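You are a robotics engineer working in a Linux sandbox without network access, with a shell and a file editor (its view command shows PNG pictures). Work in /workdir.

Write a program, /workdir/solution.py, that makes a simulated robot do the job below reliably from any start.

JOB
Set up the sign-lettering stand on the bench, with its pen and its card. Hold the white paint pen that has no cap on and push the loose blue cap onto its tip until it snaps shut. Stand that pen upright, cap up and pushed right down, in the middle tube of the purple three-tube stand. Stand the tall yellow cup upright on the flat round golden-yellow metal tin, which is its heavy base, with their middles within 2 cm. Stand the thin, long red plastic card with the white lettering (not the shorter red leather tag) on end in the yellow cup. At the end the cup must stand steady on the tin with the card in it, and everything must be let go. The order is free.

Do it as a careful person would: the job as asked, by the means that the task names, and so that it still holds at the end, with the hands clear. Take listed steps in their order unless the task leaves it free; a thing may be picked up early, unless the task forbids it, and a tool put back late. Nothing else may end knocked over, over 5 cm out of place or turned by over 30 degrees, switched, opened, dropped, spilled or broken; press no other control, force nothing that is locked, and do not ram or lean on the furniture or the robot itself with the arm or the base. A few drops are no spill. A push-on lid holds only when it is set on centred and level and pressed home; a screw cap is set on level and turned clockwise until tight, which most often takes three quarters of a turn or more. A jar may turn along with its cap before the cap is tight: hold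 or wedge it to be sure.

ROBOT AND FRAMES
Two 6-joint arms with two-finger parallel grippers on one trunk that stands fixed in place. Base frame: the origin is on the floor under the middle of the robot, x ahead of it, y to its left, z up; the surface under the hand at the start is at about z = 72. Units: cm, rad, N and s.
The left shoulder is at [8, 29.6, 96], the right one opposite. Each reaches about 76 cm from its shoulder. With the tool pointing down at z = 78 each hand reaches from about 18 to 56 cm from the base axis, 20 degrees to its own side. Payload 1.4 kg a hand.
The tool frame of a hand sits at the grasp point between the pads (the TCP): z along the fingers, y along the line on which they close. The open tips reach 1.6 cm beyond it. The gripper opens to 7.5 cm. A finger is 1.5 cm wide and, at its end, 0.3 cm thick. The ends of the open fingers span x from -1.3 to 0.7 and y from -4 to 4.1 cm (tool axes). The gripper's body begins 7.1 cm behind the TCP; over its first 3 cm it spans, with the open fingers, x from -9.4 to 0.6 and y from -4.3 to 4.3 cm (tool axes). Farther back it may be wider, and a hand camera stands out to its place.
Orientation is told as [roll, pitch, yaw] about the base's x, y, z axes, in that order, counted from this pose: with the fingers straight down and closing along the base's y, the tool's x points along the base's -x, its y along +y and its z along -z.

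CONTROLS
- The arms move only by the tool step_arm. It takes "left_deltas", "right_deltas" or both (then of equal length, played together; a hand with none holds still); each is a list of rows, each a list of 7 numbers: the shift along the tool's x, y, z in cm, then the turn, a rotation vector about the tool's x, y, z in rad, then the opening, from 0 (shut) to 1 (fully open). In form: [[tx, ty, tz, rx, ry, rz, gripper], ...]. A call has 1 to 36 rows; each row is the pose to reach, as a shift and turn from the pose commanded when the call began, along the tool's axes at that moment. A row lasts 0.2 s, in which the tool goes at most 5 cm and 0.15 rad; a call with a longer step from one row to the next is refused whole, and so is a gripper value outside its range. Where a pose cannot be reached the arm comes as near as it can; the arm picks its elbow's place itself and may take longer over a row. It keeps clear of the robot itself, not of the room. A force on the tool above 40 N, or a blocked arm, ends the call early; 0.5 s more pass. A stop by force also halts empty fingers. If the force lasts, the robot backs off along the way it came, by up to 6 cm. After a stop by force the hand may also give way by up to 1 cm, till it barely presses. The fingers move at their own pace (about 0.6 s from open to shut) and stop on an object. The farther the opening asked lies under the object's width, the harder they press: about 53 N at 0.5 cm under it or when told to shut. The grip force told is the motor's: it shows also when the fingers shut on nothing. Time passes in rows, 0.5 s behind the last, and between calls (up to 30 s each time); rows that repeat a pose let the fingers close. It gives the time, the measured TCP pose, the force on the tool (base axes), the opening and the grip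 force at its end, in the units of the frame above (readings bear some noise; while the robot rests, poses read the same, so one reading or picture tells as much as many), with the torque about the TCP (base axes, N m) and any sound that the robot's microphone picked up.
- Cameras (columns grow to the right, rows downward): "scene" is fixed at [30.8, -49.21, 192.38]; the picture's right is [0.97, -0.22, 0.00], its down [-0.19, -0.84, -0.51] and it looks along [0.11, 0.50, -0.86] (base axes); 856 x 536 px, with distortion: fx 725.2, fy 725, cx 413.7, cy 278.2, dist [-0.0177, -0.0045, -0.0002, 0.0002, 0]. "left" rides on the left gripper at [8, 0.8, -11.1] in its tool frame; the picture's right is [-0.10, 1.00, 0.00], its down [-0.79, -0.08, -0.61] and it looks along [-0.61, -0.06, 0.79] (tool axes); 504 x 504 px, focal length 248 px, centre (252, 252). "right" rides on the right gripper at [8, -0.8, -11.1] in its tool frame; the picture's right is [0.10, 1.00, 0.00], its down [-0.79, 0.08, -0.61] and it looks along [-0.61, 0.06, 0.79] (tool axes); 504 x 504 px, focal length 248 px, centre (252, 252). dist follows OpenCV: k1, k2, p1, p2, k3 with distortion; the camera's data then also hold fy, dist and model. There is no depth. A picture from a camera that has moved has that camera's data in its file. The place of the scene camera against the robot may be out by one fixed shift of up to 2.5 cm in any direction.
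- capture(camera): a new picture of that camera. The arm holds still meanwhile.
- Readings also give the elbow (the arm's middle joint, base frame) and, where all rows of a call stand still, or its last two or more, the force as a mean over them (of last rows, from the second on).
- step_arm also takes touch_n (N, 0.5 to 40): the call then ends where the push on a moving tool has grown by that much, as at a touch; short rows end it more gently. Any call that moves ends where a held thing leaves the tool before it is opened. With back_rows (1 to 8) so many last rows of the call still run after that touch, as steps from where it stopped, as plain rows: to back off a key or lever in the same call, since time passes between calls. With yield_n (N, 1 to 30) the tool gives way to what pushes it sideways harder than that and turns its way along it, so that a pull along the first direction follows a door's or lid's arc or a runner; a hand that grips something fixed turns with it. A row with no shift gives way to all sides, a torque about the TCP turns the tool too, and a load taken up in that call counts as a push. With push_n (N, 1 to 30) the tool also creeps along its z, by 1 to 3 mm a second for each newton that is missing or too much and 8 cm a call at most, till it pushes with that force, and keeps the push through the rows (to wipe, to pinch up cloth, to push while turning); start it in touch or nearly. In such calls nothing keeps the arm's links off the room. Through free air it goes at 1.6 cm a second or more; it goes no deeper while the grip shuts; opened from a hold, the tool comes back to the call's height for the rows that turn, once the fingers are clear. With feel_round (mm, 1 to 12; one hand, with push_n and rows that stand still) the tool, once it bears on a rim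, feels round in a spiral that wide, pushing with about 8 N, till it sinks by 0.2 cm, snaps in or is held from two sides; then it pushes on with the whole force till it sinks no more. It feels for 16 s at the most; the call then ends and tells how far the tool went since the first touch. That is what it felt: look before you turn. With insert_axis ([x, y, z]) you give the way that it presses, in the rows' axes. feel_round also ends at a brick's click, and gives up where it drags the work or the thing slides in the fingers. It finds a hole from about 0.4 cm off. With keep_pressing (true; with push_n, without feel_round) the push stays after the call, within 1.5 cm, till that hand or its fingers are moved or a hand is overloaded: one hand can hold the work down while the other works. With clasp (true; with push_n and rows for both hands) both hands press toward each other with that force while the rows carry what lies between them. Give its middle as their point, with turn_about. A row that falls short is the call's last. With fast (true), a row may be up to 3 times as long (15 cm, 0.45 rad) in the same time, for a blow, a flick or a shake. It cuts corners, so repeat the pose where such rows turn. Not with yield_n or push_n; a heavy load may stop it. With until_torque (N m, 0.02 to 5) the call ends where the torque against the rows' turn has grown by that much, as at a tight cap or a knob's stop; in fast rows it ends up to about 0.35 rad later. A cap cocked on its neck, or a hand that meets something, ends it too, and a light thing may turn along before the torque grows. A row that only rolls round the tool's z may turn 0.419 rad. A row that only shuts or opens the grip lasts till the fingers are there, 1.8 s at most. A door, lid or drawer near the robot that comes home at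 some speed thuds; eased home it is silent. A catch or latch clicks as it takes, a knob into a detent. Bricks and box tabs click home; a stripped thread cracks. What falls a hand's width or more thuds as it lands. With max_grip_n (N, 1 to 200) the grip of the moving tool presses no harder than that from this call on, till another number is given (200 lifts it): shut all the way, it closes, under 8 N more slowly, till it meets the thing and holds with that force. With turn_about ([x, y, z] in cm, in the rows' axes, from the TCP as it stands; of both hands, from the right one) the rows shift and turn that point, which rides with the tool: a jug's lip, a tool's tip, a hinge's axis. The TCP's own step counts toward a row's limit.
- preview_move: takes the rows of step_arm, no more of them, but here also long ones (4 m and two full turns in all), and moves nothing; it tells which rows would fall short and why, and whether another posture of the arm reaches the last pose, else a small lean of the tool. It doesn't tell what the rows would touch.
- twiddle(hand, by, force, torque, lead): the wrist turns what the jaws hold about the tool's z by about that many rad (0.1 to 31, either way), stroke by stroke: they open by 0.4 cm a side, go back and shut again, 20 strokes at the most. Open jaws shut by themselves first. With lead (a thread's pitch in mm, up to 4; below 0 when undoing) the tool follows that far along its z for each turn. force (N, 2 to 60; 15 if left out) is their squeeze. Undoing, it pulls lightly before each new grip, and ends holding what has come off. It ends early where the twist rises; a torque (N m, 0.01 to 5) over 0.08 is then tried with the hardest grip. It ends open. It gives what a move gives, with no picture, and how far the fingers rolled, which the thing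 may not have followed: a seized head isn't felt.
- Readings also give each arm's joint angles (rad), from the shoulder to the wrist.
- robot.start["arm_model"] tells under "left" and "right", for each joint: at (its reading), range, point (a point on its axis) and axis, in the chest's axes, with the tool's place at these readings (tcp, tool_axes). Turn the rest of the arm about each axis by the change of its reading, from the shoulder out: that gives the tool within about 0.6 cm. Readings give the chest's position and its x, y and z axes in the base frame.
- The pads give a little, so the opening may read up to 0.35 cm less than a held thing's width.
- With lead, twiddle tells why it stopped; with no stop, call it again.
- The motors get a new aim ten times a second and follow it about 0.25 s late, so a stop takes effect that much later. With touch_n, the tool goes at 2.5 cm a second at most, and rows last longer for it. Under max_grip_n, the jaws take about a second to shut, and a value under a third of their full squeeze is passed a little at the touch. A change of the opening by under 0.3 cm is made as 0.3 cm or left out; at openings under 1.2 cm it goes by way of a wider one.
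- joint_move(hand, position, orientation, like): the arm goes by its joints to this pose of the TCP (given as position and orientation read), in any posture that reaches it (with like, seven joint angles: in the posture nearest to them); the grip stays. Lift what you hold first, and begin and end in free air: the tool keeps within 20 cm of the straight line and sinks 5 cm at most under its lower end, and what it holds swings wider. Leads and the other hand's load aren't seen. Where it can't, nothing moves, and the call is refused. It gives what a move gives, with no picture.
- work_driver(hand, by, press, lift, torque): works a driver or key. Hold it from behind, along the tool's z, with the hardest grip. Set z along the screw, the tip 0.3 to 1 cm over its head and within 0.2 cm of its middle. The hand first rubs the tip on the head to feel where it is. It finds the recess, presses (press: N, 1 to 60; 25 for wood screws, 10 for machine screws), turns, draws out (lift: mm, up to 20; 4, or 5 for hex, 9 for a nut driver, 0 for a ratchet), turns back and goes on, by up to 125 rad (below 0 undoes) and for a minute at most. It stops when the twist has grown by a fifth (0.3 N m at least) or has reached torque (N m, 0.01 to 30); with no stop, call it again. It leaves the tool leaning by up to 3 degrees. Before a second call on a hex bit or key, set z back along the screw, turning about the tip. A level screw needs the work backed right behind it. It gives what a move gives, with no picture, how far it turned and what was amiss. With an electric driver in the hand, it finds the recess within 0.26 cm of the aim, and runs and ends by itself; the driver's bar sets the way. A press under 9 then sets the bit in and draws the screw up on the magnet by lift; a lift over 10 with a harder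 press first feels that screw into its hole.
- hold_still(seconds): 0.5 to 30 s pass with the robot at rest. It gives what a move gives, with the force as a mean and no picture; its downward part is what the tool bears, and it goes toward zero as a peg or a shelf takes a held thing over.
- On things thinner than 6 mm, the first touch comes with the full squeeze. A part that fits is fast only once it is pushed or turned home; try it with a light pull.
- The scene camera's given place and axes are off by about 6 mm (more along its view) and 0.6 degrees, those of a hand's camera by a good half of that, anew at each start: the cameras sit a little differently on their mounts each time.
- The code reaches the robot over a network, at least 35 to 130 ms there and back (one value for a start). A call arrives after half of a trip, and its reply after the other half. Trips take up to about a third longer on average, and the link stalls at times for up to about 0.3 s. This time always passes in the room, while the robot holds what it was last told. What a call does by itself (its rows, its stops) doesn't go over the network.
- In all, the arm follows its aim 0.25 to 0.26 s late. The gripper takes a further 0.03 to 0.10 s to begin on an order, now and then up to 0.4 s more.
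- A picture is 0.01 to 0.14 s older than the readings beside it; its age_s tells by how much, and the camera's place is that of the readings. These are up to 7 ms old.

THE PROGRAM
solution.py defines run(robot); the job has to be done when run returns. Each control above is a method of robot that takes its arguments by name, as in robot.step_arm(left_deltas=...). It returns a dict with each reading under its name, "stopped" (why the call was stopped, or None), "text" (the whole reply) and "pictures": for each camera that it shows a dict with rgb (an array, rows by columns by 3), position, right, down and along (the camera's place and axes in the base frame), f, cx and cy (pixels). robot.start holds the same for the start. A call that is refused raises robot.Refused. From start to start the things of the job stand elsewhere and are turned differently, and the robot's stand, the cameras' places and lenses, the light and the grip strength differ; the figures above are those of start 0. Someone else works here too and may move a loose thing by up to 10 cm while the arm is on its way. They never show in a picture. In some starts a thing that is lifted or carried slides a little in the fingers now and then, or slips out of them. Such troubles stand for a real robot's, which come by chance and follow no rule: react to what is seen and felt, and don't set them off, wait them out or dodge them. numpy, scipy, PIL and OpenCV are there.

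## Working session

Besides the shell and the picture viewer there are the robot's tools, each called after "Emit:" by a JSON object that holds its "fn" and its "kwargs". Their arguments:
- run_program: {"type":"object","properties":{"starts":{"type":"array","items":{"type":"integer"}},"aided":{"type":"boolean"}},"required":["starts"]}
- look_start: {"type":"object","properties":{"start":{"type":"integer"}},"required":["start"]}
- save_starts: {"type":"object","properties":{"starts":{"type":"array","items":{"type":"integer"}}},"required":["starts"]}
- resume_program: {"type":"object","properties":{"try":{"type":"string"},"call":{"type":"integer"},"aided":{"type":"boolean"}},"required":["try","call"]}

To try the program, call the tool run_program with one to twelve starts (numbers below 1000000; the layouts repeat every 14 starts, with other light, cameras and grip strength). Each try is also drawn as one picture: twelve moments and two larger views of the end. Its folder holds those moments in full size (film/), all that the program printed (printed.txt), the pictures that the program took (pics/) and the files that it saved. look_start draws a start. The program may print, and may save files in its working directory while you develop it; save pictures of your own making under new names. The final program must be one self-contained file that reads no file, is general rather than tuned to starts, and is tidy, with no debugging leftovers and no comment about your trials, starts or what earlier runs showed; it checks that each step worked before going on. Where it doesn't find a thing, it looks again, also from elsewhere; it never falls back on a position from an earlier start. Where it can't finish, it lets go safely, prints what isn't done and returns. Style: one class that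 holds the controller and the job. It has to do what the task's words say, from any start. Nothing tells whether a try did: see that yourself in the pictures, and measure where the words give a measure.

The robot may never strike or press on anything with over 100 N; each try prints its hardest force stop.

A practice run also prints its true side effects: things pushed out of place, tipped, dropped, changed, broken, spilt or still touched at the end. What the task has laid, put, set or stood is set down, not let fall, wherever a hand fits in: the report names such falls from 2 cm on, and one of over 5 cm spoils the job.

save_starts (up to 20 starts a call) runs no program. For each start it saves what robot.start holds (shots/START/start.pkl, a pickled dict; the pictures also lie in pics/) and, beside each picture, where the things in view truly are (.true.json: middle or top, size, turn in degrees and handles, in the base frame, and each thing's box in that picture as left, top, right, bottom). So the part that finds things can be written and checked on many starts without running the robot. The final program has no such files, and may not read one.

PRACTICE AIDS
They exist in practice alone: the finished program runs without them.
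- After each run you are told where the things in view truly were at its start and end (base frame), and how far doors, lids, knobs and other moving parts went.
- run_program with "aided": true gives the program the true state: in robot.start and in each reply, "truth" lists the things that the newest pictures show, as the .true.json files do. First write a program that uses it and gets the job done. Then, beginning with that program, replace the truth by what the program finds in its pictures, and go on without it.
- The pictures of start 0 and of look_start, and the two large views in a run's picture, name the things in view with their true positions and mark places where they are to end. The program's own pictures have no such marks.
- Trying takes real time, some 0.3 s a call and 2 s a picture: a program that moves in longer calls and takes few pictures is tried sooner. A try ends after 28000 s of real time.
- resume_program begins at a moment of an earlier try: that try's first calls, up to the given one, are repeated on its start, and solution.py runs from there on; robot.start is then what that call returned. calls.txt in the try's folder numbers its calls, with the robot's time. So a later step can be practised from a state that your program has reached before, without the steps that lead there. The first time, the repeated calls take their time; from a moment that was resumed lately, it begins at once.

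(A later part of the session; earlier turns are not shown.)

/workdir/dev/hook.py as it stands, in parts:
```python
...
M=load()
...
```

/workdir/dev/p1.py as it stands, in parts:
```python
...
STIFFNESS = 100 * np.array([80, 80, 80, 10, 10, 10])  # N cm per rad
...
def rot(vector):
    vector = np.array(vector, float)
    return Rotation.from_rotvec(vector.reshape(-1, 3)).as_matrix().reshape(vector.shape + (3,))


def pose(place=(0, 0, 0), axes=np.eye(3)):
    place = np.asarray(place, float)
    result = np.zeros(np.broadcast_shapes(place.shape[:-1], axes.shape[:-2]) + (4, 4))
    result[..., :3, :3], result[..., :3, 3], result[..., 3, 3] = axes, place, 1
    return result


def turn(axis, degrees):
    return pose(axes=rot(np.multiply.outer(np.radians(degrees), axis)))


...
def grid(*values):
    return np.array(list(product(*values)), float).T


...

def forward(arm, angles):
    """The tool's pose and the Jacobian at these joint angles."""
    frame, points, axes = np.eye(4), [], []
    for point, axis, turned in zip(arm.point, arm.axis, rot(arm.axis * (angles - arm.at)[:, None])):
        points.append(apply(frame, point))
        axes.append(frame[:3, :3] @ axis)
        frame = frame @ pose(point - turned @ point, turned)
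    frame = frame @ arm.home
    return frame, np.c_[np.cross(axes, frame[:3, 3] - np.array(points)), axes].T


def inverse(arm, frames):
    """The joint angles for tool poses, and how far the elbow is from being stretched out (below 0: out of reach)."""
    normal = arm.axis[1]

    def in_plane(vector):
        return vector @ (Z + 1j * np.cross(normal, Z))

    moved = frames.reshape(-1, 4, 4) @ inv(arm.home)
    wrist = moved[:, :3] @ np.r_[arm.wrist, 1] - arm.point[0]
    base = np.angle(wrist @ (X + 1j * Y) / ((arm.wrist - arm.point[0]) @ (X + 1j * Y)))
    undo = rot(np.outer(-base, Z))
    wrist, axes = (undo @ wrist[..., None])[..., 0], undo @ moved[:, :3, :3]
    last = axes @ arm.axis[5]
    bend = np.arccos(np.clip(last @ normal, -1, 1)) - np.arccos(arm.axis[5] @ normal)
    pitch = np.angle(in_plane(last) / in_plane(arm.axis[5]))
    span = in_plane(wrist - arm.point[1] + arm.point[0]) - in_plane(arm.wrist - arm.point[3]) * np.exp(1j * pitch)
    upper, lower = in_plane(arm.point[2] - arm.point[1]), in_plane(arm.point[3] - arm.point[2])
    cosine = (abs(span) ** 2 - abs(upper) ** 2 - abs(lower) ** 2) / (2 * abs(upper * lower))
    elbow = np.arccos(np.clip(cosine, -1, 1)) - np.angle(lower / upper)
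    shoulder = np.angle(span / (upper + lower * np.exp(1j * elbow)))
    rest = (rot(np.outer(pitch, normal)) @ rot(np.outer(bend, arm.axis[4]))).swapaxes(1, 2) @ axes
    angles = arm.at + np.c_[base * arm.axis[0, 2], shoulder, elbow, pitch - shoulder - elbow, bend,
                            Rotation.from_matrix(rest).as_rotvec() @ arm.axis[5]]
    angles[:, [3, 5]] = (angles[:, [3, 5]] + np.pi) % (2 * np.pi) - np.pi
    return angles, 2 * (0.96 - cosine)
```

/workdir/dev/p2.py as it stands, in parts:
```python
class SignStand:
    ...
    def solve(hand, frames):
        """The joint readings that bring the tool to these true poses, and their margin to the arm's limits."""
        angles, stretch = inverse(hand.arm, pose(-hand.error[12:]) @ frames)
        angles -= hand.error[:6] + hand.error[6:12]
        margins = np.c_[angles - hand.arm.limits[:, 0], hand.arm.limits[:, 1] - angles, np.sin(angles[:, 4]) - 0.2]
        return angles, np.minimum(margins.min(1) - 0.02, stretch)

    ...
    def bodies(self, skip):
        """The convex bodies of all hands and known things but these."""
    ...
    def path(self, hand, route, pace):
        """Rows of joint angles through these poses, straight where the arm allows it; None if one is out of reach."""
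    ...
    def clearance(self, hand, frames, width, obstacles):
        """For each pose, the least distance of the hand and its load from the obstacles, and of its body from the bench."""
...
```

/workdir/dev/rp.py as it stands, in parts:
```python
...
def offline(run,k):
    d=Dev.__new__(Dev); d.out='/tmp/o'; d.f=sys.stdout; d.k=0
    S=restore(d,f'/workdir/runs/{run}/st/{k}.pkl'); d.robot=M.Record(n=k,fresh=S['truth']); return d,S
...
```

```bash
cd /workdir; cat dev/p3.py; cat dev/hook.py; cat dev/rp.py; cat solution.py
```

```text
    # ---------------------------------------------------------------- handling things

    def make_way(self, hand, place):
        """Takes the other hand aside if it is near the place where this one is to work."""
        other = self.other(hand)
        tool = self.tool(other)
        if other.side * (tool[1, 3] - place[1]) > 22:
            return
        if other.load is None:
            self.park(other, place[1] + 26 * other.side)
        else:
            self.travel(other, pose([min(0, 46 - tool[0, 3]), place[1] + 24 * other.side - tool[1, 3], max(0, BENCH + 6 - tool[2, 3])]) @ tool)

    def park(self, hand, y=0.0):
        self.travel(hand, hand_pose([33, hand.side * max(26, hand.side * y), BENCH + 24], 0, 15))

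    def inspect(self, hand, place, distance):
        """Brings a hand's camera over a place, if it can."""
        yaw, tilt = grid(range(-120, 121, 15), (0, 15, 30, 45))
        frames = hand_pose(place, yaw, tilt) @ pose([-1.5, 0, -distance])
        best = self.choose([(hand, frames)], np.abs(tilt - 20) / 20)
        if best is not None:
            self.make_way(hand, frames[best, :3, 3])
            self.travel(hand, frames[best])
        return best is not None

    def find(self, thing):
        """Looks for a thing where it was last known, and then all over the bench."""
        places = list(grid((46, 56, 36), (-16, 16, 0, -32, 32), [BENCH]).T)
        if thing.pose is not None:
            last = np.r_[thing.pose[:2, 3], BENCH]
            places = [last] + sorted(places, key=lambda place: norm(place - last))
        for place in places:
            hand = min(self.hands, key=lambda hand: 30 * (hand.load is not None) - hand.side * place[1])
            if self.inspect(hand, place, 16) and self.look(hand, thing):
                return
            thing.doubt += 1
        raise RuntimeError(f"the {thing.name} is not to be found")

    def upright(self, thing):
        return self.where(thing)[2, 2] > 0.9

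    def grips(self, thing):
        """Poses of the tool for picking a thing up, what speaks against each, and the width between the fingers."""
        if self.upright(thing):
            depth, width = (CUP_END - 1.7, 2 * CUP_RADIUS) if thing is self.cup else (CAP_END - 0.7, 2 * CAP_RADIUS)
            yaw, tilt = grid(range(-120, 121, 10), range(10, 46, 4))
            return hand_pose(apply(thing.pose, depth * Z), yaw, tilt) @ pose(0.3 * X), ((tilt - 29) / 8) ** 2, width
        way, tilt = grid((1, -1), range(-10, 46, 5))
        along, width, cost = {
            "card": (-2.0 * way, 2.95, ((tilt - 15) / 20) ** 2),
            "pen": (-0.6 + 0 * way, 2 * PEN_RADIUS, ((tilt - 25) / 12) ** 2 + 20 * (way < 0)),
            "cap": (-1.3 + 0 * way, 2 * CAP_RADIUS, ((tilt - 25) / 12) ** 2 + 20 * (way < 0)),
        }[thing.name]
        places = apply(thing.pose, np.outer(along, Z))
        places[:, 2] = BENCH + 0.55 * np.abs(np.sin(np.radians(tilt)))
        return hand_pose(places, heading(thing.pose[:3, 2]) + 90 - 90 * way, tilt) @ pose([-0.11, 0, -1.63]), cost, width

    def plan_grip(self, hand, thing):
        """The best grip as a pose in the thing's axes, and the width there; None if there is none."""
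        frames, cost, width = self.grips(thing)
        best = self.choose([(hand, frames), (hand, frames @ pose(-5 * Z))], cost, [thing], min(width + 2, FULL_OPENING))
        return None if best is None else (inv(thing.pose) @ frames[best], width)

    def close_in(self, hand, thing, grasp, distances):
        """Goes toward a grip in steps, looking before each and after the last. False if the thing has gone elsewhere."""
        goal = self.where(thing) @ grasp
        for distance in (*distances, None):
            if not self.look(hand, thing):
                return False
            change, goal = twist(goal, self.where(thing) @ grasp), self.where(thing) @ grasp
            if norm(change[:3]) > (0.7 if distance is None else 2.5) or norm(change[3:]) > 0.2:
                return False
            if distance is not None:
                self.move(hand, goal @ pose(-distance * Z), within=0.15)
        return True

    def take(self, hand, thing):
        for _ in range(4):
            if thing.pose is None or thing.doubt:
                self.find(thing)
            plan = self.plan_grip(hand, thing)
            if plan is None:
                raise RuntimeError(f"the {hand.name} hand can't grip the {thing.name}")
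            grasp, width = plan
            self.make_way(hand, thing.pose[:3, 3])
            self.grip(hand, width + 2)
            self.travel(hand, thing.pose @ grasp @ pose(-7 * Z))
            if self.close_in(hand, thing, grasp, (3.5, 0.7)):
                sink = 0 if self.upright(thing) else 0.2
                self.move(hand, pose(-sink * Z) @ thing.pose @ grasp, pace=0.4)
                if self.grasp(hand, thing, width):
                    self.move(hand, pose(1.5 * Z) @ self.tool(hand), pace=0.8)
                    self.check_load(hand)
                    return
            self.move(hand, self.tool(hand) @ pose(-4 * Z))
            thing.doubt = 0 if self.look(hand, thing) else 1
        raise RuntimeError(f"the {thing.name} couldn't be picked up")

    def grasp(self, hand, thing, width):
        """Shuts the fingers on a thing, which centres it between them. They open again if the width is wrong."""
        opening = hand.opening
        self.grip(hand, 0, {"cup": 20, "card": 15}.get(thing.name, 200))
        if not width - 0.4 < hand.width < width + 0.25:
            self.grip(hand, opening)
            return False
        frame = inv(self.tool(hand)) @ self.where(thing)
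        if thing.round:
            straighten = swing(frame[:3, 2], frame[:3, 2] * [1, 0, 1])
        else:
            across = frame[:3, np.abs(frame[1, :2]).argmax()]
            straighten = swing(across, Y * np.sign(across[1]))
        self.settle_at(thing, nudge(frame, np.r_[0, -frame[1, 3], 0, straighten]), hand, IN_HAND)
        hand.load, hand.held_width = thing, hand.width
        return True

    def check_load(self, hand):
        """Sees how the load lies in the hand. Fingers that stand as wide as before still hold it."""
        if not self.look(hand, hand.load) and hand.held_width < 0.6:
            self.lose(hand)

    def lose(self, hand):
        thing, hand.load = hand.load, None
        if thing.holder is hand:
            self.settle_at(thing, pose([*self.where(thing)[:2, 3], BENCH]) @ thing.rests[-1], None, ON_BENCH)
            thing.doubt = 1
        raise RuntimeError(f"the {thing.name} has slipped out of the {hand.name} hand")

    def release(self, hand, room=1.6):
        """Opens the fingers by so much and draws them off the load."""
        hand.load = None
        self.grip(hand, hand.width + room)
        self.move(hand, self.tool(hand) @ pose(-4 * Z), pace=0.8)

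    def put(self, hand, support, rim, seat, foot, tolerance, sink=0.3):
        """Stands the load upright in the middle of a support. Rim and seat are heights on the support, foot is
        the load's lower end; it is brought over the rim to within the tolerance, and then down to the seat."""
        thing = hand.load

        def above(height, yaw):
            standing = turn(Z, yaw) @ turn(X, 180 * (foot > 0)) @ pose(-foot * Z)
            return pose(support.pose[:3, 3] + height * Z) @ standing @ inv(thing.pose)

        for _ in range(3):
            if support.doubt:
                self.find(support)
            yaws = np.arange(0, 360, 8)
            best = self.choose([(hand, above(height, yaws)) for height in (seat, rim + 2)], np.zeros(len(yaws)), [support])
            if best is None:
                raise RuntimeError(f"the {thing.name} can't be brought to the {support.name}")
            yaw, place = yaws[best], support.pose[:3, 3]
            self.make_way(hand, place)
            self.travel(hand, above(rim + 2, yaw))
            support.doubt = 0 if self.look(hand, support, thing) or self.look(hand, support) else 1
            if not support.doubt and norm(support.pose[:3, 3] - place) < 1.5:
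                break
        else:
            raise RuntimeError(f"the {support.name} isn't where it should be")
        for _ in range(5):
            self.move(hand, above(rim + 0.6, yaw), pace=0.8, within=0.6 * tolerance)
            self.look(hand, support, thing)
            if norm((apply(self.where(thing), foot * Z) - support.pose[:3, 3])[:2]) < tolerance:
                break
        if rim > seat:
            self.move(hand, above(rim - 1.2, yaw), pace=0.3)
            if apply(self.where(thing), foot * Z)[2] > support.pose[2, 3] + rim - 0.6:
                self.move(hand, above(rim + 2, yaw), pace=0.8)
                raise RuntimeError(f"the {thing.name} has caught on the rim of the {support.name}")
        self.move(hand, above(seat - sink, yaw), pace=0.5)
        self.relax(hand)
        standing = above(seat, yaw) @ thing.pose
        self.settle_at(thing, standing, None, (1, 1, 0.1, 0.01, 0.01, 0) if rim == seat else (0.5, 0.5, 0.3, 0.15, 0.15, 0.3))
        self.release(hand)

    def meet(self, giver, end, takes):
        """Holds the giver's load out with this end (+1 or -1) toward the other hand, and brings that one near.
        Of the other hand's poses in the load's axes, the one that was chosen is returned."""
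        thing, taker = giver.load, self.other(giver)
        crossed = np.abs((thing.pose @ takes)[:, 1, 1])
        y, z, yaw, rise, roll, index = grid((-10, 0), (14, 19, 25), range(0, 360, 20), (-20, 0, 20, 40), range(0, 360, 20),
                                            np.flatnonzero(crossed < crossed.min() + 0.15))
        index = index.astype(int)
        offers = (pose(np.c_[46 + 0 * y, y, BENCH + z]) @ turn(Z, yaw) @ turn(Y, 90 * end - end * rise) @ turn(Z, roll)
                  @ pose(-thing.pose[:3, 3] @ thing.pose[:3, 2] * -Z - 4 * end * Z))
        gives, waits = offers @ inv(thing.pose), offers @ pose(7 * end * Z) @ takes[index]
        best = self.choose([(giver, gives), (taker, offers @ takes[index]), (taker, waits)], z / 10 + 3 * crossed[index])
        if best is None:
            raise RuntimeError("the hands can't meet")
        self.make_way(giver, gives[best, :3, 3])
        self.travel(giver, gives[best])
        self.check_load(giver)
        self.travel(taker, self.where(thing) @ pose(7 * end * Z) @ takes[index[best]])
        return takes[index[best]]

    # ---------------------------------------------------------------- the job

    def cap_pose(self, mouth, roll):
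        """The left tool's pose that has the cap's mouth at this height on the pen's axis."""
        return self.where(self.pen) @ pose((mouth + CAP_END) * Z) @ roll @ inv(self.cap.pose)

    def cap_offset(self):
        """The middle of the cap's mouth in the pen's axes."""
        return apply(inv(self.where(self.pen)) @ self.where(self.cap), -CAP_END * Z)

    def cap_pen(self):
        if self.left.load is not self.cap:
            if self.plan_grip(self.left, self.cap) is None:
                self.take(self.right, self.cap)
                self.put(self.right, self.tin, TIN_END, TIN_END, -CAP_END, 1.0)
            self.take(self.left, self.cap)
        if self.right.load is not self.pen:
            self.take(self.right, self.pen)
        seated = pose((PEN_SHOULDER + CAP_END) * Z)
        chosen = self.meet(self.right, 1, seated @ turn(Z, np.arange(0, 360, 10)) @ inv(self.cap.pose))
        roll = pose(axes=(chosen @ self.cap.pose)[:3, :3])
        for mouth, tolerance in ((PEN_TIP + 2, 0.5), (PEN_TIP + 0.4, 0.15), (PEN_NECK + 0.5, 0.1)):
            for _ in range(4):
                seen = self.look(self.left, self.pen, self.cap)
                self.look(self.right, self.pen, self.cap)
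                self.log("offset", self.cap_offset(), seen)
                if norm(self.cap_offset()[:2]) < tolerance and abs(self.cap_offset()[2] - mouth) < 0.4:
                    break
                self.move(self.left, self.cap_pose(mouth, roll), pace=0.8, within=0.7 * tolerance)
        for mouth in (PEN_NECK - 0.6, PEN_SHOULDER + 0.3, PEN_SHOULDER - 0.3):
            self.move(self.left, self.cap_pose(mouth, roll), pace=0.3)
            self.log("offset by readings", self.cap_offset())
            self.look(self.left, self.pen, self.cap)
            self.look(self.right, self.pen, self.cap)
            self.log("offset", self.cap_offset())
        base = [hand.aim for hand in self.hands]
        axis, point = self.where(self.pen)[:3, 2], self.where(self.cap)[:3, 3]
        strains = []
        for hand in self.hands:
            tool, jacobian = self.kinematics(hand, hand.angles)
            strains.append(-hand.side * np.r_[axis, np.cross(point - tool[:3, 3], axis)] @ jacobian / STIFFNESS)
        self.heard = ""
        for force in (3, 6, 9, 12, 15, 18, 21, 24, 27, 30):
            self.drive([(hand, np.linspace(hand.aim, start + force * strain, 4)[[1, 2, 3, 3]]) for hand, start, strain in zip(self.hands, base, strains)])
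            self.log("force", force, self.cap_offset(), [self.robot.last[h.name + "_wrist_force"] for h in self.hands], [np.degrees(h.angles - b) for h, b in zip(self.hands, base)])
            if force % 6 == 0:
                self.look(self.left, self.pen, self.cap)
                self.log("offset", self.cap_offset())
            if "click" in self.heard or "snap" in self.heard:
                break
        self.relax(*self.hands)
        self.look(self.left, self.pen, self.cap)
        self.look(self.right, self.pen, self.cap)
        self.log("offset", self.cap_offset())

    def survey(self):
        for hand in self.hands:
            self.study(hand, self.robot.start["pictures"][hand.name], ())
        for hand, y in ((self.left, 26), (self.right, -24), (self.right, -6), (self.left, 12)):
            if self.inspect(hand, [49, y, BENCH], 17):
                self.look(hand)
        for thing in self.things:
            if thing.pose is None:
                self.find(thing)

    def run(self):
        self.survey()
        self.cap_pen()
        self.release(self.right)
        self.look(self.left, self.cap)


def run(robot):
    SignStand(robot).run()
"dev subclass: logging and overlays"
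import sys,os,pickle,time,copy
import numpy as np, cv2
np.set_printoptions(precision=2,suppress=True,linewidth=170)
NAMES={'stand':'paint pen stand','tin':'wax tin','cup':'pen cup','card':'colour swatch','pen':'paint pen','cap':'paint pen cap'}
def load():
    import types
    m=types.ModuleType('main'); src=''.join(open(f'/workdir/dev/{f}.py').read() for f in('p1','p2','p3') if os.path.exists(f'/workdir/dev/{f}.py'))
    open(f'/tmp/main_{os.getpid()}.py','w').write(src)
    exec(compile(src,f'/tmp/main_{os.getpid()}.py','exec'),m.__dict__); return m
M=load()
class Spy:
    def __init__(s,r): s.r=r; s.start=r.start; s.Refused=getattr(r,'Refused',Exception); s.n=0; s.truth={t['name']:t for t in r.start.get('truth',[])}; s.last=r.start; s.fresh=dict(s.truth)
    def __getattr__(s,k):
        def f(**kw):
            rep=getattr(s.r,k)(**kw); s.n+=1
            if 'truth' in rep: s.fresh={t['name']:t for t in rep['truth']}; s.truth.update(s.fresh)
            if 'left_position' in rep: s.last=rep
            return rep
        return f
class Dev(M.SignStand):
    out='.'
    def __init__(s,robot):
        s.f=open(os.path.join(s.out,'log.txt'),'w'); s.k=0
        super().__init__(Spy(robot))
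    def log(s,*a): print(f'[{s.robot.n}]',*a,file=s.f,flush=True)
    def fit(s,view,thing,guess,reaches):
        m=super().fit(view,thing,guess,reaches)
        if len(reaches)>2 and m.quality>s.best.get(thing.name,(None,0))[1]: s.best[thing.name]=(m,m.quality)
        return m
    def fuse(s,view,thing,match):
        ok=super().fuse(view,thing,match); s.fused[thing.name]=(match,ok); s.view=view; return ok
    def study(s,hand,picture,wanted):
        s.best={};s.fused={}; t0=time.time()
        state=dict(things=s.things,hands=s.hands,cov=s.cov,hand=hand.name,picture=picture,wanted=[w.name for w in wanted],truth=s.robot.fresh)
        s.k=s.robot.n if s.robot.n else s.k-1
        if s.out=='.':
            os.makedirs('st',exist_ok=True); pickle.dump(state,open(f'st/{s.k}.pkl','wb'))
        r=super().study(hand,picture,wanted)
        o=cv2.resize(picture['rgb'][:335,:,::-1],None,fx=2,fy=2,interpolation=cv2.INTER_CUBIC); V=M.Record(focal=picture['f'],centre=np.array([picture['cx'],picture['cy']])); txt=[]
        for th in s.things:
            m,ok=s.fused.get(th.name,(s.best.get(th.name,(None,))[0],False))
            if m is None: continue
            for a,g in zip(M.project(V,m.points),m.good): cv2.circle(o,tuple(np.round((a+.5)*2-.5).astype(int)),1,((0,255,0) if ok else (0,255,255)) if g else (0,0,255),-1)
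            t=s.robot.fresh.get(NAMES[th.name]); e=''
            if ok and t and 'centre' in t: e=str((s.where(th)[:3,3]-t['centre']).round(2)).replace('  ',' ')
            txt.append(f"{th.name}{'' if ok else '?'} q{m.quality:.2f} s{m.share:.1f} m{getattr(m,'misfit',-1):.0f}{e}")
        cv2.putText(o,f'{s.k} {hand.name}',(5,25),0,0.9,(255,0,255),2)
        os.makedirs(os.path.join(s.out,'ov'),exist_ok=True); cv2.imwrite(os.path.join(s.out,f'ov/{s.k:03d}.jpg'),o)
        s.log('look',hand.name[0],[w.name for w in wanted],r,'%.1fs'%(time.time()-t0),' | '.join(txt))
        s.img=o
        return r
    def note(s,reply):
        super().note(reply)
        extra=[l for l in reply['text'].split('\n') if not l.startswith(('left_','right_','t:','chest','left joints','right joints','truth'))]
        if extra or reply['stopped']: s.log('  reply',reply['stopped'],extra)
def traced(name):
    def f(s,*a,**k):
        d=lambda x:getattr(x,'name',None) or (str(x[:3,3].round(1)) if isinstance(x,np.ndarray) and x.shape==(4,4) else (str(x) if isinstance(x,(int,float,str)) else '.'))
        try: r=getattr(M.SignStand,name)(s,*a,**k)
        except RuntimeError as e:
            s.log('FAIL',name,*map(d,a),e); raise
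        x=''
        if name in('move','travel'):
            g=M.twist(a[1],s.tool(a[0])); x=f"err {g[:3]} {np.degrees(g[3:]).round(1)} F{s.robot.last[a[0].name+'_wrist_force']}"
        if name=='grip': x=f"w {a[0].width} f {s.robot.last[a[0].name+'_finger_force']}"
        s.log(name,*map(d,a),x); return r
    return f
for n in 'move travel grip take put release meet hand_over find cap_pen stand_pen stand_cup stand_card'.split():
    if hasattr(M.SignStand,n): setattr(Dev,n,traced(n))
"replay saved looks: rp.py run k[,k..] [thing] ; a+b runs them in sequence"
import sys;sys.path.insert(0,'/workdir/dev')
from hook import *
from crop import zoom,sheet
def restore(d,path,robot=None):
    S=pickle.load(open(path,'rb')); cat=M.catalogue()
    d.finger,d.fixed=M.gripper_parts(); d.things=S['things']; d.hands=tuple(S['hands']); d.left,d.right=d.hands; d.cov=S['cov']; d.heard=''
    for k,v in S.get('extra',{}).items(): setattr(d,k,v)
    for t in d.things:
        capped=t.name=='pen' and t.parts[-1].corners[:,2].max()>6.5
        for k,v in vars(cat[t.name]).items():
            if k not in('pose','holder','freedom','doubt') and not(capped and hasattr(t,k)) or not hasattr(t,k): setattr(t,k,v)
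        setattr(d,t.name,t)
    return S
def offline(run,k):
    d=Dev.__new__(Dev); d.out='/tmp/o'; d.f=sys.stdout; d.k=0
    S=restore(d,f'/workdir/runs/{run}/st/{k}.pkl'); d.robot=M.Record(n=k,fresh=S['truth']); return d,S
def replay(run,ks):
    d,S=offline(run,ks[0])
    for k in ks:
        S=pickle.load(open(f'/workdir/runs/{run}/st/{k}.pkl','rb')); d.robot.n=k; d.robot.fresh=S['truth']
        for h,g in zip(d.hands,S['hands']): d.follow(h,M.forward(h.arm,g.angles)[0]); h.width=g.width
        d.study(getattr(d,S['hand']),S['picture'],[getattr(d,n) for n in S['wanted']])
        yield d,S
if __name__=='__main__':
    ims=[]
    for grp in sys.argv[2].split(','):
        for d,S in replay(sys.argv[1],[int(k) for k in grp.split('+')]):
            if d.cap.holder and d.pen.holder: print('   offset',d.cap_offset(),np.degrees((M.inv(d.where(d.pen))@d.where(d.cap))[:2,2]))
            if len(sys.argv)>3:
                ms=[d.fused[n][0] if n in d.fused else d.best[n][0] for n in sys.argv[3].split(',') if n in d.best]
                if ms: ims.append(zoom(S['picture']['rgb'],M.Record(points=np.vstack([m.points for m in ms]),good=np.concatenate([m.good for m in ms]))))
            else: ims.append(d.img)
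    if ims: sheet(ims,min(len(ims),4 if len(sys.argv)>3 else 2))
import sys
sys.path.insert(0,'/workdir/dev')
import hook
def run(robot):
    hook.Dev(robot).run()
```

```bash
cd /workdir; ls runs; sed 's/stand[?]* q[^|]*| //; s/tin[?]* q[^|]*| //; s/cup[?]* q[^|]*| //; s/card[?]* q[^|]*| //' runs/005_start1/log.txt | cut -c1-260 | tail -75; cat dev/crop.py dev/mont.py
```

```text
002_start0
003_start0
003_start5
003_start9
004_start0
005_start1
[56] move left [46.2 -2.  77.2] err [-0.09  0.18  0.1 ] [-0.2 -0.1  0. ] F[-3.1, 1.6, 0.9]
[57] grip left 0 200 w 1.61 f 59.4
[58] move left [46.3 -2.  78.8] err [-0.09  0.12 -0.36] [0.1 0.1 0.1] F[0.5, -1.4, -2.5]
[59] look l ['cap'] True 0.1s pen? q0.66 s0.5 m-1 | cap q0.76 s0.6 m0[0.18 0.1 0.09]
[59] take left cap 
[60] travel left [46.  14.  78.3] err [-0.03  0.12  0.08] [-0.3  0.   0.3] F[-3.2, 0.5, 0.8]
[61] grip right 3.58 w 3.6 f 0.1
[62] travel right [ 46.3 -10.   80.1] err [-0.06 -0.02  0.08] [ 0.  -0.3  0. ] F[0.1, -1.4, 2.0]
[63] look r ['pen'] True 0.1s pen q0.97 s1.0 m1[ 0.36 -0.08 -0.01]
[69] move right [ 47.8 -10.   76.9] err [ 0.06 -0.06  0.04] [ 0.1 -0.1 -0.1] F[0.7, 1.5, -0.8]
[70] look r ['pen'] True 0.1s pen q0.99 s1.0 m1[ 0.36 -0.07 -0.01]
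[72] move right [ 49.  -10.   74.4] err [-0.01 -0.02 -0.02] [-0.1 -0.1 -0.1] F[-6.3, -2.5, 1.3]
[73] look r ['pen'] True 0.1s pen q0.92 s1.0 m1[ 0.35 -0.07 -0.01]
[74] move right [ 49.3 -10.   73.6] err [-0.15 -0.07  0.27] [-0.1 -0.2  0.1] F[-6.3, -2.6, 3.1]
[75] grip right 0 200 w 1.45 f 58.7
[76] move right [ 49.1 -10.   75.3] err [-0.08 -0.06 -0.4 ] [-0.1  0.3 -0. ] F[1.5, 0.5, -2.2]
[77] look r ['pen'] True 0.1s pen q1.09 s0.8 m0[ 0.33 -0.02 -0.04]
[77] take right pen 
[78] travel left [46.  20.8 78.4] err [-0.08  0.09 -0.2 ] [-0.2  0.1  0.4] F[2.9, -0.9, -1.0]
[79] travel right [44.2 -3.2 84.2] err [-0.14 -0.11 -0.34] [-0.5  0.8 -0.1] F[5.4, 1.4, -3.5]
[80] look r ['pen'] False 0.3s pen? q0.59 s0.7 m-1 | cap q0.92 s0.5 m2[ 0.27 0.13 -0.03]
[81] travel left [50.1  7.  92.1] err [-0.01  0.01  0.06] [ 0.4 -0.1  0.2] F[-3.7, 0.7, -0.7]
[81] meet right 1 . 
[82] look l ['pen', 'cap'] False 0.3s pen? q0.62 s0.8 m-1 | cap q0.84 s0.6 m4[ 0.37 -0.09 -0.07]
[83] look r ['pen', 'cap'] False 0.3s pen? q0.58 s0.7 m-1
[83] offset [ 0.   -0.11 10.43] False
[84] move left [49.3  5.7 90.8] err [-0.09 -0.04 -0.1 ] [-0.2 -0.  -0. ] F[-0.7, 1.4, 0.7]
[85] look l ['pen', 'cap'] False 0.2s pen? q0.71 s0.8 m-1 | cap q0.83 s0.6 m2[ 0.39 -0.11 0.04]
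[86] look r ['pen', 'cap'] False 0.3s pen? q0.58 s0.7 m-1
[86] offset [0.05 0.1  8.11] False
[87] look l ['pen', 'cap'] False 0.2s pen? q0.68 s0.8 m-1 | cap q0.83 s0.6 m1[0.37 0.01 0.05]
[88] look r ['pen', 'cap'] False 0.3s pen? q0.60 s0.7 m-1
[88] offset [0.04 0.11 8.12] False
[90] move left [48.7  4.6 89.8] err [-0.07 -0.   -0.03] [0.  0.2 0. ] F[-3.8, 1.0, -0.3]
[91] look l ['pen', 'cap'] False 0.2s pen? q0.61 s0.7 m-1 | cap q0.77 s0.6 m0[ 0.27 -0.05 -0.03]
[92] look r ['pen', 'cap'] False 0.3s pen? q0.57 s0.7 m-1
[92] offset [0.06 0.12 6.56] False
[93] look l ['pen', 'cap'] False 0.3s pen? q0.59 s0.7 m-1 | cap q0.77 s0.6 m0[ 0.27 -0.04 -0.02]
[94] look r ['pen', 'cap'] False 0.3s pen? q0.57 s0.7 m-1
[94] offset [0.06 0.12 6.56] False
[101] move left [48.3  3.9 89.2] err [-0.19  0.01 -0.11] [-0.   0.4 -0.1] F[-4.3, 1.2, -0.3]
[102] look l ['pen', 'cap'] False 0.2s pen? q0.57 s0.6 m-1 | cap q0.80 s0.6 m0[0.34 0.04 0.06]
[103] look r ['pen', 'cap'] False 0.3s pen? q0.54 s0.7 m-1
[103] offset [0.08 0.22 5.42] False
[110] move left [48.3  3.9 89.2] err [-0.13  0.03 -0.18] [ 0.1  0.4 -0. ] F[1.9, -0.3, 0.4]
[111] look l ['pen', 'cap'] False 0.2s pen? q0.61 s0.6 m-1 | cap q0.84 s0.6 m1[0.36 0.04 0.01]
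[112] look r ['pen', 'cap'] False 0.3s pen? q0.56 s0.7 m-1
[112] offset [0.15 0.21 5.39] False
[119] move left [48.3  3.9 89.2] err [-0.05 -0.02  0.08] [ 0.1  0.2 -0.1] F[4.9, -0.1, -1.3]
[120] look l ['pen', 'cap'] False 0.3s pen? q0.57 s0.6 m-1 | cap q0.84 s0.6 m1[0.35 0.01 0.07]
[121] look r ['pen', 'cap'] False 0.3s pen? q0.57 s0.7 m-1
[121] offset [-0.03  0.1   5.57] False
[124] move left [48.3  3.9 89.2] err [-0.03  0.02  0.  ] [-0.1  0.  -0. ] F[-1.0, -0.2, -1.9]
[125] move left [47.8  3.2 88.6] err [0.31 0.26 0.06] [-0.3 -0.1  0.2] F[5.9, -0.4, 0.4]
[125] offset by readings [ 0.05 -0.04  5.04]
[126] look l ['pen', 'cap'] False 0.2s pen? q0.57 s0.6 m-1 | cap q0.84 s0.6 m0[ 0.3  0.01 -0.01]
[127] look r ['pen', 'cap'] False 0.3s pen? q0.54 s0.7 m-1
[127] offset [0.15 0.05 5.27]
[128] move left [47.5  2.4 87.7] err [0.73 0.57 0.39] [ 0.2 -1.4  0.9] F[-0.2, 3.5, 2.7]
[128] offset by readings [ 0.1  -0.28  4.98]
[129] look l ['pen', 'cap'] False 0.2s pen? q0.57 s0.6 m-1 | cap q0.79 s0.6 m1[ 0.3 -0.03 -0.04]
[130] look r ['pen', 'cap'] False 0.3s pen? q0.54 s0.7 m-1
[130] offset [ 0.14 -0.09  5.24]
[131] move left [47.3  1.5 86.8] err [1.11 0.8  0.79] [ 0.  -1.9  1.4] F[-1.8, 4.1, 3.3]
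[131] offset by readings [-0.03 -0.5   5.1 ]
[132] look l ['pen', 'cap'] False 0.3s pen? q0.56 s0.7 m-1 | cap q0.79 s0.6 m1[ 0.25 -0.01 -0.01]
[133] look r ['pen', 'cap'] False 0.3s pen? q0.65 s0.9 m-1
[133] offset [ 0.01 -0.37  5.23]
[134] force 3 [-0.05 -0.5   4.87] [[-0.1, 5.5, 3.9], [-2.3, -3.5, -4.1]] [array([-1.21, -1.18,  0.02, -0.75,  0.58, -0.05]), array([-0.41,  0.58,  0.52,  2.88,  1.39,  0.02])]
[135] force 6 [-0.05 -0.52  4.59] [[-3.6, 7.6, 6.4], [-3.9, -6.6, -3.7]] [array([-1.04, -0.92, -0.25, -0.29,  0.5 ,  0.03]), array([-0.35,  0.55,  0.65,  2.57,  1.3 , -0.19])]
[136] look l ['pen', 'cap'] False 0.3s pen? q0.57 s0.7 m-1 | cap q0.75 s0.4 m1[ 0.28 -0.13 -0.15]
[136] offset [ 0.13 -0.6   4.75]
[137] force 9 [ 0.07 -0.6   4.51] [[1.3, 9.0, 7.4], [-5.8, -8.4, -5.9]] [array([-0.9 , -0.91, -0.23, -0.35,  0.41, -0.08]), array([-0.36,  0.58,  0.67,  2.25,  1.12, -0.15])]
[138]   reply stopped in row 4 (right hand): the arm was blocked; the commanded pose is now the measured one ['stops so far: 1', 'stopped in row 4 (right hand): the arm was blocked; the commanded pose is now the measured one']
[138] FAIL cap_pen the arm was stopped: stopped in row 4 (right hand): the arm was blocked; the commanded pose is now the measured one
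import sys;sys.path.insert(0,'dev')
from hook import *
Dev.out='/tmp/o';os.makedirs(Dev.out,exist_ok=True)
def zoom(rgb,m,z=4,size=110,pic=None):
    V=M.Record(focal=248.1,centre=np.array([252,252.])); u=M.project(V,m.points); c=(u.min(0)+u.max(0))/2
    half=max(size/2,np.ptp(u,axis=0).max()/2+8); z=220/half
    A=np.array([[z,0,220-z*c[0]],[0,z,220-z*c[1]]])
    o=cv2.warpAffine(np.ascontiguousarray(rgb[...,::-1]),A,(440,440),flags=cv2.INTER_CUBIC)
    for a,g in zip(u,m.good): cv2.circle(o,tuple(np.round(A@np.r_[a,1]).astype(int)),1,(0,200,0) if g else (0,0,255),-1)
    return o
def sheet(ims,cols,out='view/a.png'):
    ims=list(ims)
    while len(ims)%cols: ims.append(ims[0]*0)
    cv2.imwrite(out,np.vstack([np.hstack(ims[i:i+cols]) for i in range(0,len(ims),cols)]))
if __name__=='__main__':
  ims=[]
  for s,ks in((9,(4,6,8,10,14,26,30,49)),):
    L=pickle.load(open(f'runs/003_start{s}/log.pkl','rb'))
    d=Dev(M.Record(start=L[0]))
    for h in d.hands: d.study(h,L[0]['pictures'][h.name],())
    for k,r in enumerate(L[1:]):
        d.robot.n=k+1
        if r['tag']=='move': d.note(r)
        elif r['tag']=='cap':
            h=d.left if r['cam']=='left' else d.right
            d.study(h,r['pictures'][h.name],[])
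            if k+1 in ks: ims.append(zoom(r['pictures'][h.name]['rgb'],d.best['pen'][0]))
  sheet(ims,4)
import sys,cv2,numpy as np
def mont(files,cols,out,scale=1.0):
    ims=[cv2.imread(f) for f in files]
    ims=[cv2.resize(i,None,fx=scale,fy=scale,interpolation=cv2.INTER_AREA if scale<1 else cv2.INTER_CUBIC) for i in ims]
    h=max(i.shape[0] for i in ims);w=max(i.shape[1] for i in ims)
    rows=(len(ims)+cols-1)//cols
    M=np.zeros((rows*h,cols*w,3),np.uint8)
    for k,i in enumerate(ims):
        M[k//cols*h:k//cols*h+i.shape[0],k%cols*w:k%cols*w+i.shape[1]]=i
    cv2.imwrite(out,M)
if __name__=='__main__':
    mont(sys.argv[4:],int(sys.argv[2]),sys.argv[1],float(sys.argv[3]))
```

View /workdir/start0/pics/000_scene.png

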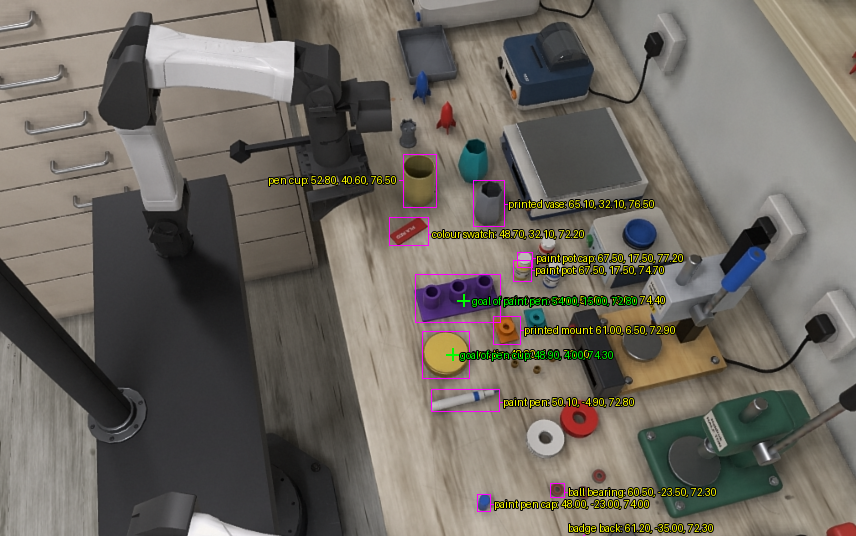

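```bash
cd /workdir; ls runs/005_start1 runs/005_start1/film; python3 dev/mont.py view/a.png 2 0.7 runs/005_start1/ov/091.jpg runs/005_start1/ov/092.jpg runs/005_start1/ov/132.jpg runs/005_start1/ov/133.jpg; tail -12 runs/005_start1/calls.txt | cut -c1-200
```

```text
runs/005_start1:
calls.txt
film
film.png
log.txt
ov
pics
printed.txt
solution.py
st

runs/005_start1/film:
00_0s.png
01_13s.png
02_32s.png
03_45s.png
04_58s.png
05_73s.png
06_93s.png
07_104s.png
08_120s.png
09_134s.png
10_159s.png
11_178s.png
127 163.2 s capture
128 166.3 s step_arm
129 166.4 s capture
130 166.7 s capture
131 170.3 s step_arm
132 170.4 s capture
133 170.8 s capture
134 172.5 s step_arm
135 173.9 s step_arm
136 174.1 s capture
137 175.8 s step_arm
138 177.7 s step_arm
```

View /workdir/view/a.png

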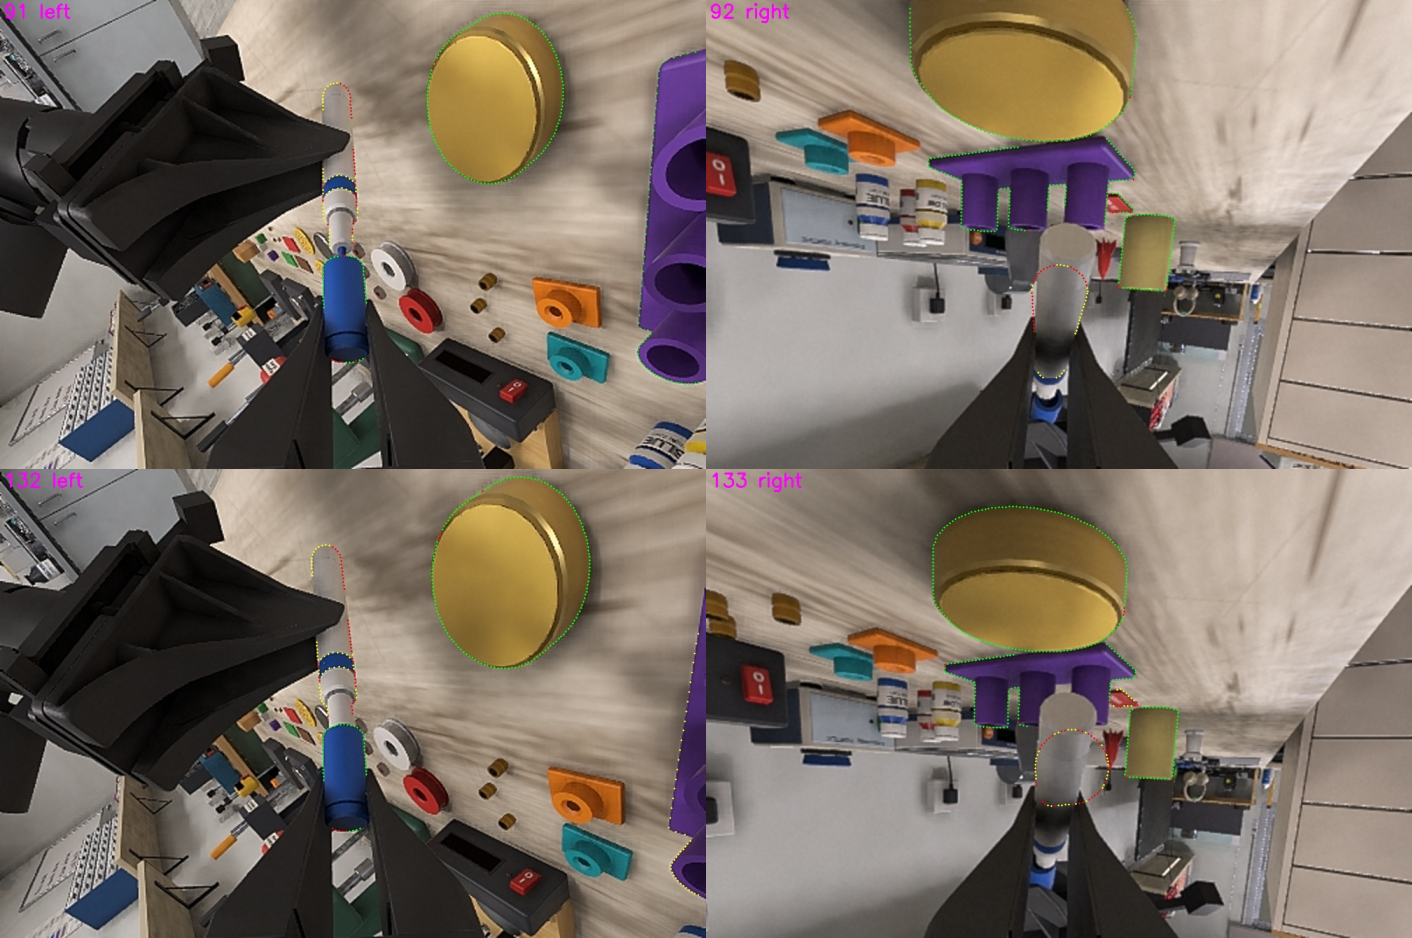

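```bash
cd /workdir; python3 - <<'E'
import re
p=open('dev/p1.py').read()
old=p[p.index('def forward(arm, angles):'):p.index('def inverse(arm, frames):')]
new='''def forward(arm, angles):
    """The tool's pose and the Jacobian at these joint angles."""
    frame, points, axes = pose(0 * angles[..., :3]), [], []
    for point, axis, turned in zip(arm.point, arm.axis, np.moveaxis(rot(arm.axis * (angles - arm.at)[..., None]), -3, 0)):
        points.append(frame[..., :3, :] @ np.r_[point, 1])
        axes.append(frame[..., :3, :3] @ axis)
        frame = frame @ pose(point - turned @ point, turned)
    frame = frame @ arm.home
    return frame, np.moveaxis(np.concatenate([np.cross(axes, frame[..., :3, 3] - np.array(points)), axes], -1), 0, -1)


def strain(arm, angles, point, force):
    """How far the joints' aims must lead the joints for the hand to press with a force at a point."""
    frame, jacobian = forward(arm, angles)
    wrench = np.concatenate([force, np.cross(point - frame[..., :3, 3], force)], -1)
    return (wrench[..., None] * jacobian).sum(-2) / STIFFNESS


'''
p=p.replace(old,new); open('dev/p1.py','w').write(p)
E
cat > dev/t10.py <<'E'
import sys;sys.path.insert(0,'/workdir/dev')
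from rp import *
from numpy.linalg import inv,norm
d,S=offline('005_start1',77)
X,Y,Z=np.eye(3); pose,turn,grid=M.pose,M.turn,M.grid
giver,taker,thing,end=d.right,d.left,d.pen,1
takes=pose((M.PEN_SHOULDER+2)*Z)@turn(Z,np.arange(0,360,15))@inv(d.cap.pose)
print(d.pen.pose,d.cap.pose)
x,y, z, yaw, rise, roll, index = grid((40,48),(-10, 0), (14, 19, 25), range(0, 360, 20), (-60,-40,-20, 0, 20, 40,60,80), range(0, 360, 20),[0])
offers = (pose(np.c_[x, y, 72 + z]) @ turn(Z, yaw) @ turn(Y, 90 * end - end * rise) @ turn(Z, roll)@pose(-4*Z))
ang,mar=d.solve(giver,offers@inv(thing.pose))
s=M.strain(giver.arm,ang,offers[:,:3,3],offers[:,:3,2]); c=(s*s*M.STIFFNESS).sum(1)
ok=np.flatnonzero((mar>0.05)&(c<0.35)); print(len(ok))
res=[]
for i in ok:
    a,m=d.solve(taker,offers[i]@takes); s2=M.strain(taker.arm,a,offers[i,:3,3],np.tile(-offers[i,:3,2],(len(a),1))); c2=(s2*s2*M.STIFFNESS).sum(1)
    for j in np.flatnonzero(m>0.05): res.append((max(c[i],c2[j]),i,j,c[i],c2[j],a[j],s2[j]))
res.sort(key=lambda r:r[0]); n=0
obs=d.bodies([*d.hands,d.pen,d.cap])
for r in res:
    i,j=r[1:3]; g=offers[i]@inv(thing.pose); t=offers[i]@takes[j]
    room=min(d.clearance(giver,[g],1.5,obs)[0],d.clearance(taker,[t],1.6,obs)[0])
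    if room<1: continue
    n+=1
    if n<8 or n%60==0: print(n,np.round(r[3:5],2),x[i],y[i],z[i],'yaw',yaw[i],'rise',rise[i],'roll',roll[i],'cross',round(abs((thing.pose@takes[j])[1,1]),2),ang[i],r[5],(np.abs(s[i]).max()*100).round(2),(np.abs(r[6]).max()*100).round(2),round(room,1))
    if n>900: break
print(giver.arm.limits)
E
python3 dev/t10.py
```

```text
[[ 0.43 -0.   -0.9  -0.75]
 [ 0.    1.   -0.    0.  ]
 [ 0.9  -0.    0.43  1.51]
 [ 0.    0.    0.    1.  ]] [[-0.27  0.83 -0.49  0.56]
 [ 0.95  0.31 -0.01  0.03]
 [ 0.15 -0.46 -0.87  1.1 ]
 [ 0.    0.    0.    1.  ]]
113
1 [0.27 0.28] 40.0 0.0 25.0 yaw 40.0 rise 0.0 roll 60.0 cross 0.45 [0.31 0.49 1.57 0.91 0.47 0.02] [0.34 0.97 1.   1.4  0.29 0.12] 1.49 0.56 5.0
2 [0.27 0.28] 40.0 0.0 25.0 yaw 40.0 rise 0.0 roll 300.0 cross 1.0 [1.1  0.51 1.53 0.96 2.65 0.04] [0.34 0.97 1.   1.4  0.29 0.12] 1.48 0.56 5.0
3 [0.3  0.29] 40.0 0.0 19.0 yaw 40.0 rise 0.0 roll 300.0 cross 1.0 [1.1  0.59 1.66 0.75 2.65 0.04] [0.34 1.06 1.09 1.23 0.29 0.12] 1.48 0.56 5.0
4 [0.3  0.29] 40.0 0.0 19.0 yaw 40.0 rise 0.0 roll 300.0 cross 0.95 [1.1  0.59 1.66 0.75 2.65 0.04] [0.35 1.1  0.98 1.37 0.41 0.29] 1.48 0.56 5.0
5 [0.3  0.29] 40.0 0.0 19.0 yaw 40.0 rise 0.0 roll 60.0 cross 0.45 [0.31 0.57 1.7  0.7  0.47 0.02] [0.34 1.06 1.09 1.23 0.29 0.12] 1.48 0.56 5.0
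6 [0.3  0.29] 40.0 0.0 19.0 yaw 40.0 rise 0.0 roll 60.0 cross 0.21 [0.31 0.57 1.7  0.7  0.47 0.02] [0.35 1.1  0.98 1.37 0.41 0.29] 1.48 0.56 5.0
7 [0.29 0.32] 40.0 0.0 25.0 yaw 40.0 rise 20.0 roll 60.0 cross 0.84 [0.29 0.38 1.93 0.26 0.33 0.1 ] [ 0.35  0.73  1.24  1.01  0.33 -0.11] 1.23 0.61 5.0
[[-2.58  3.02]
 [-1.54  2.06]
 [ 0.03  3.05]
 [-1.54  1.54]
 [ 0.03  3.11]
 [-2.06  2.06]]
```

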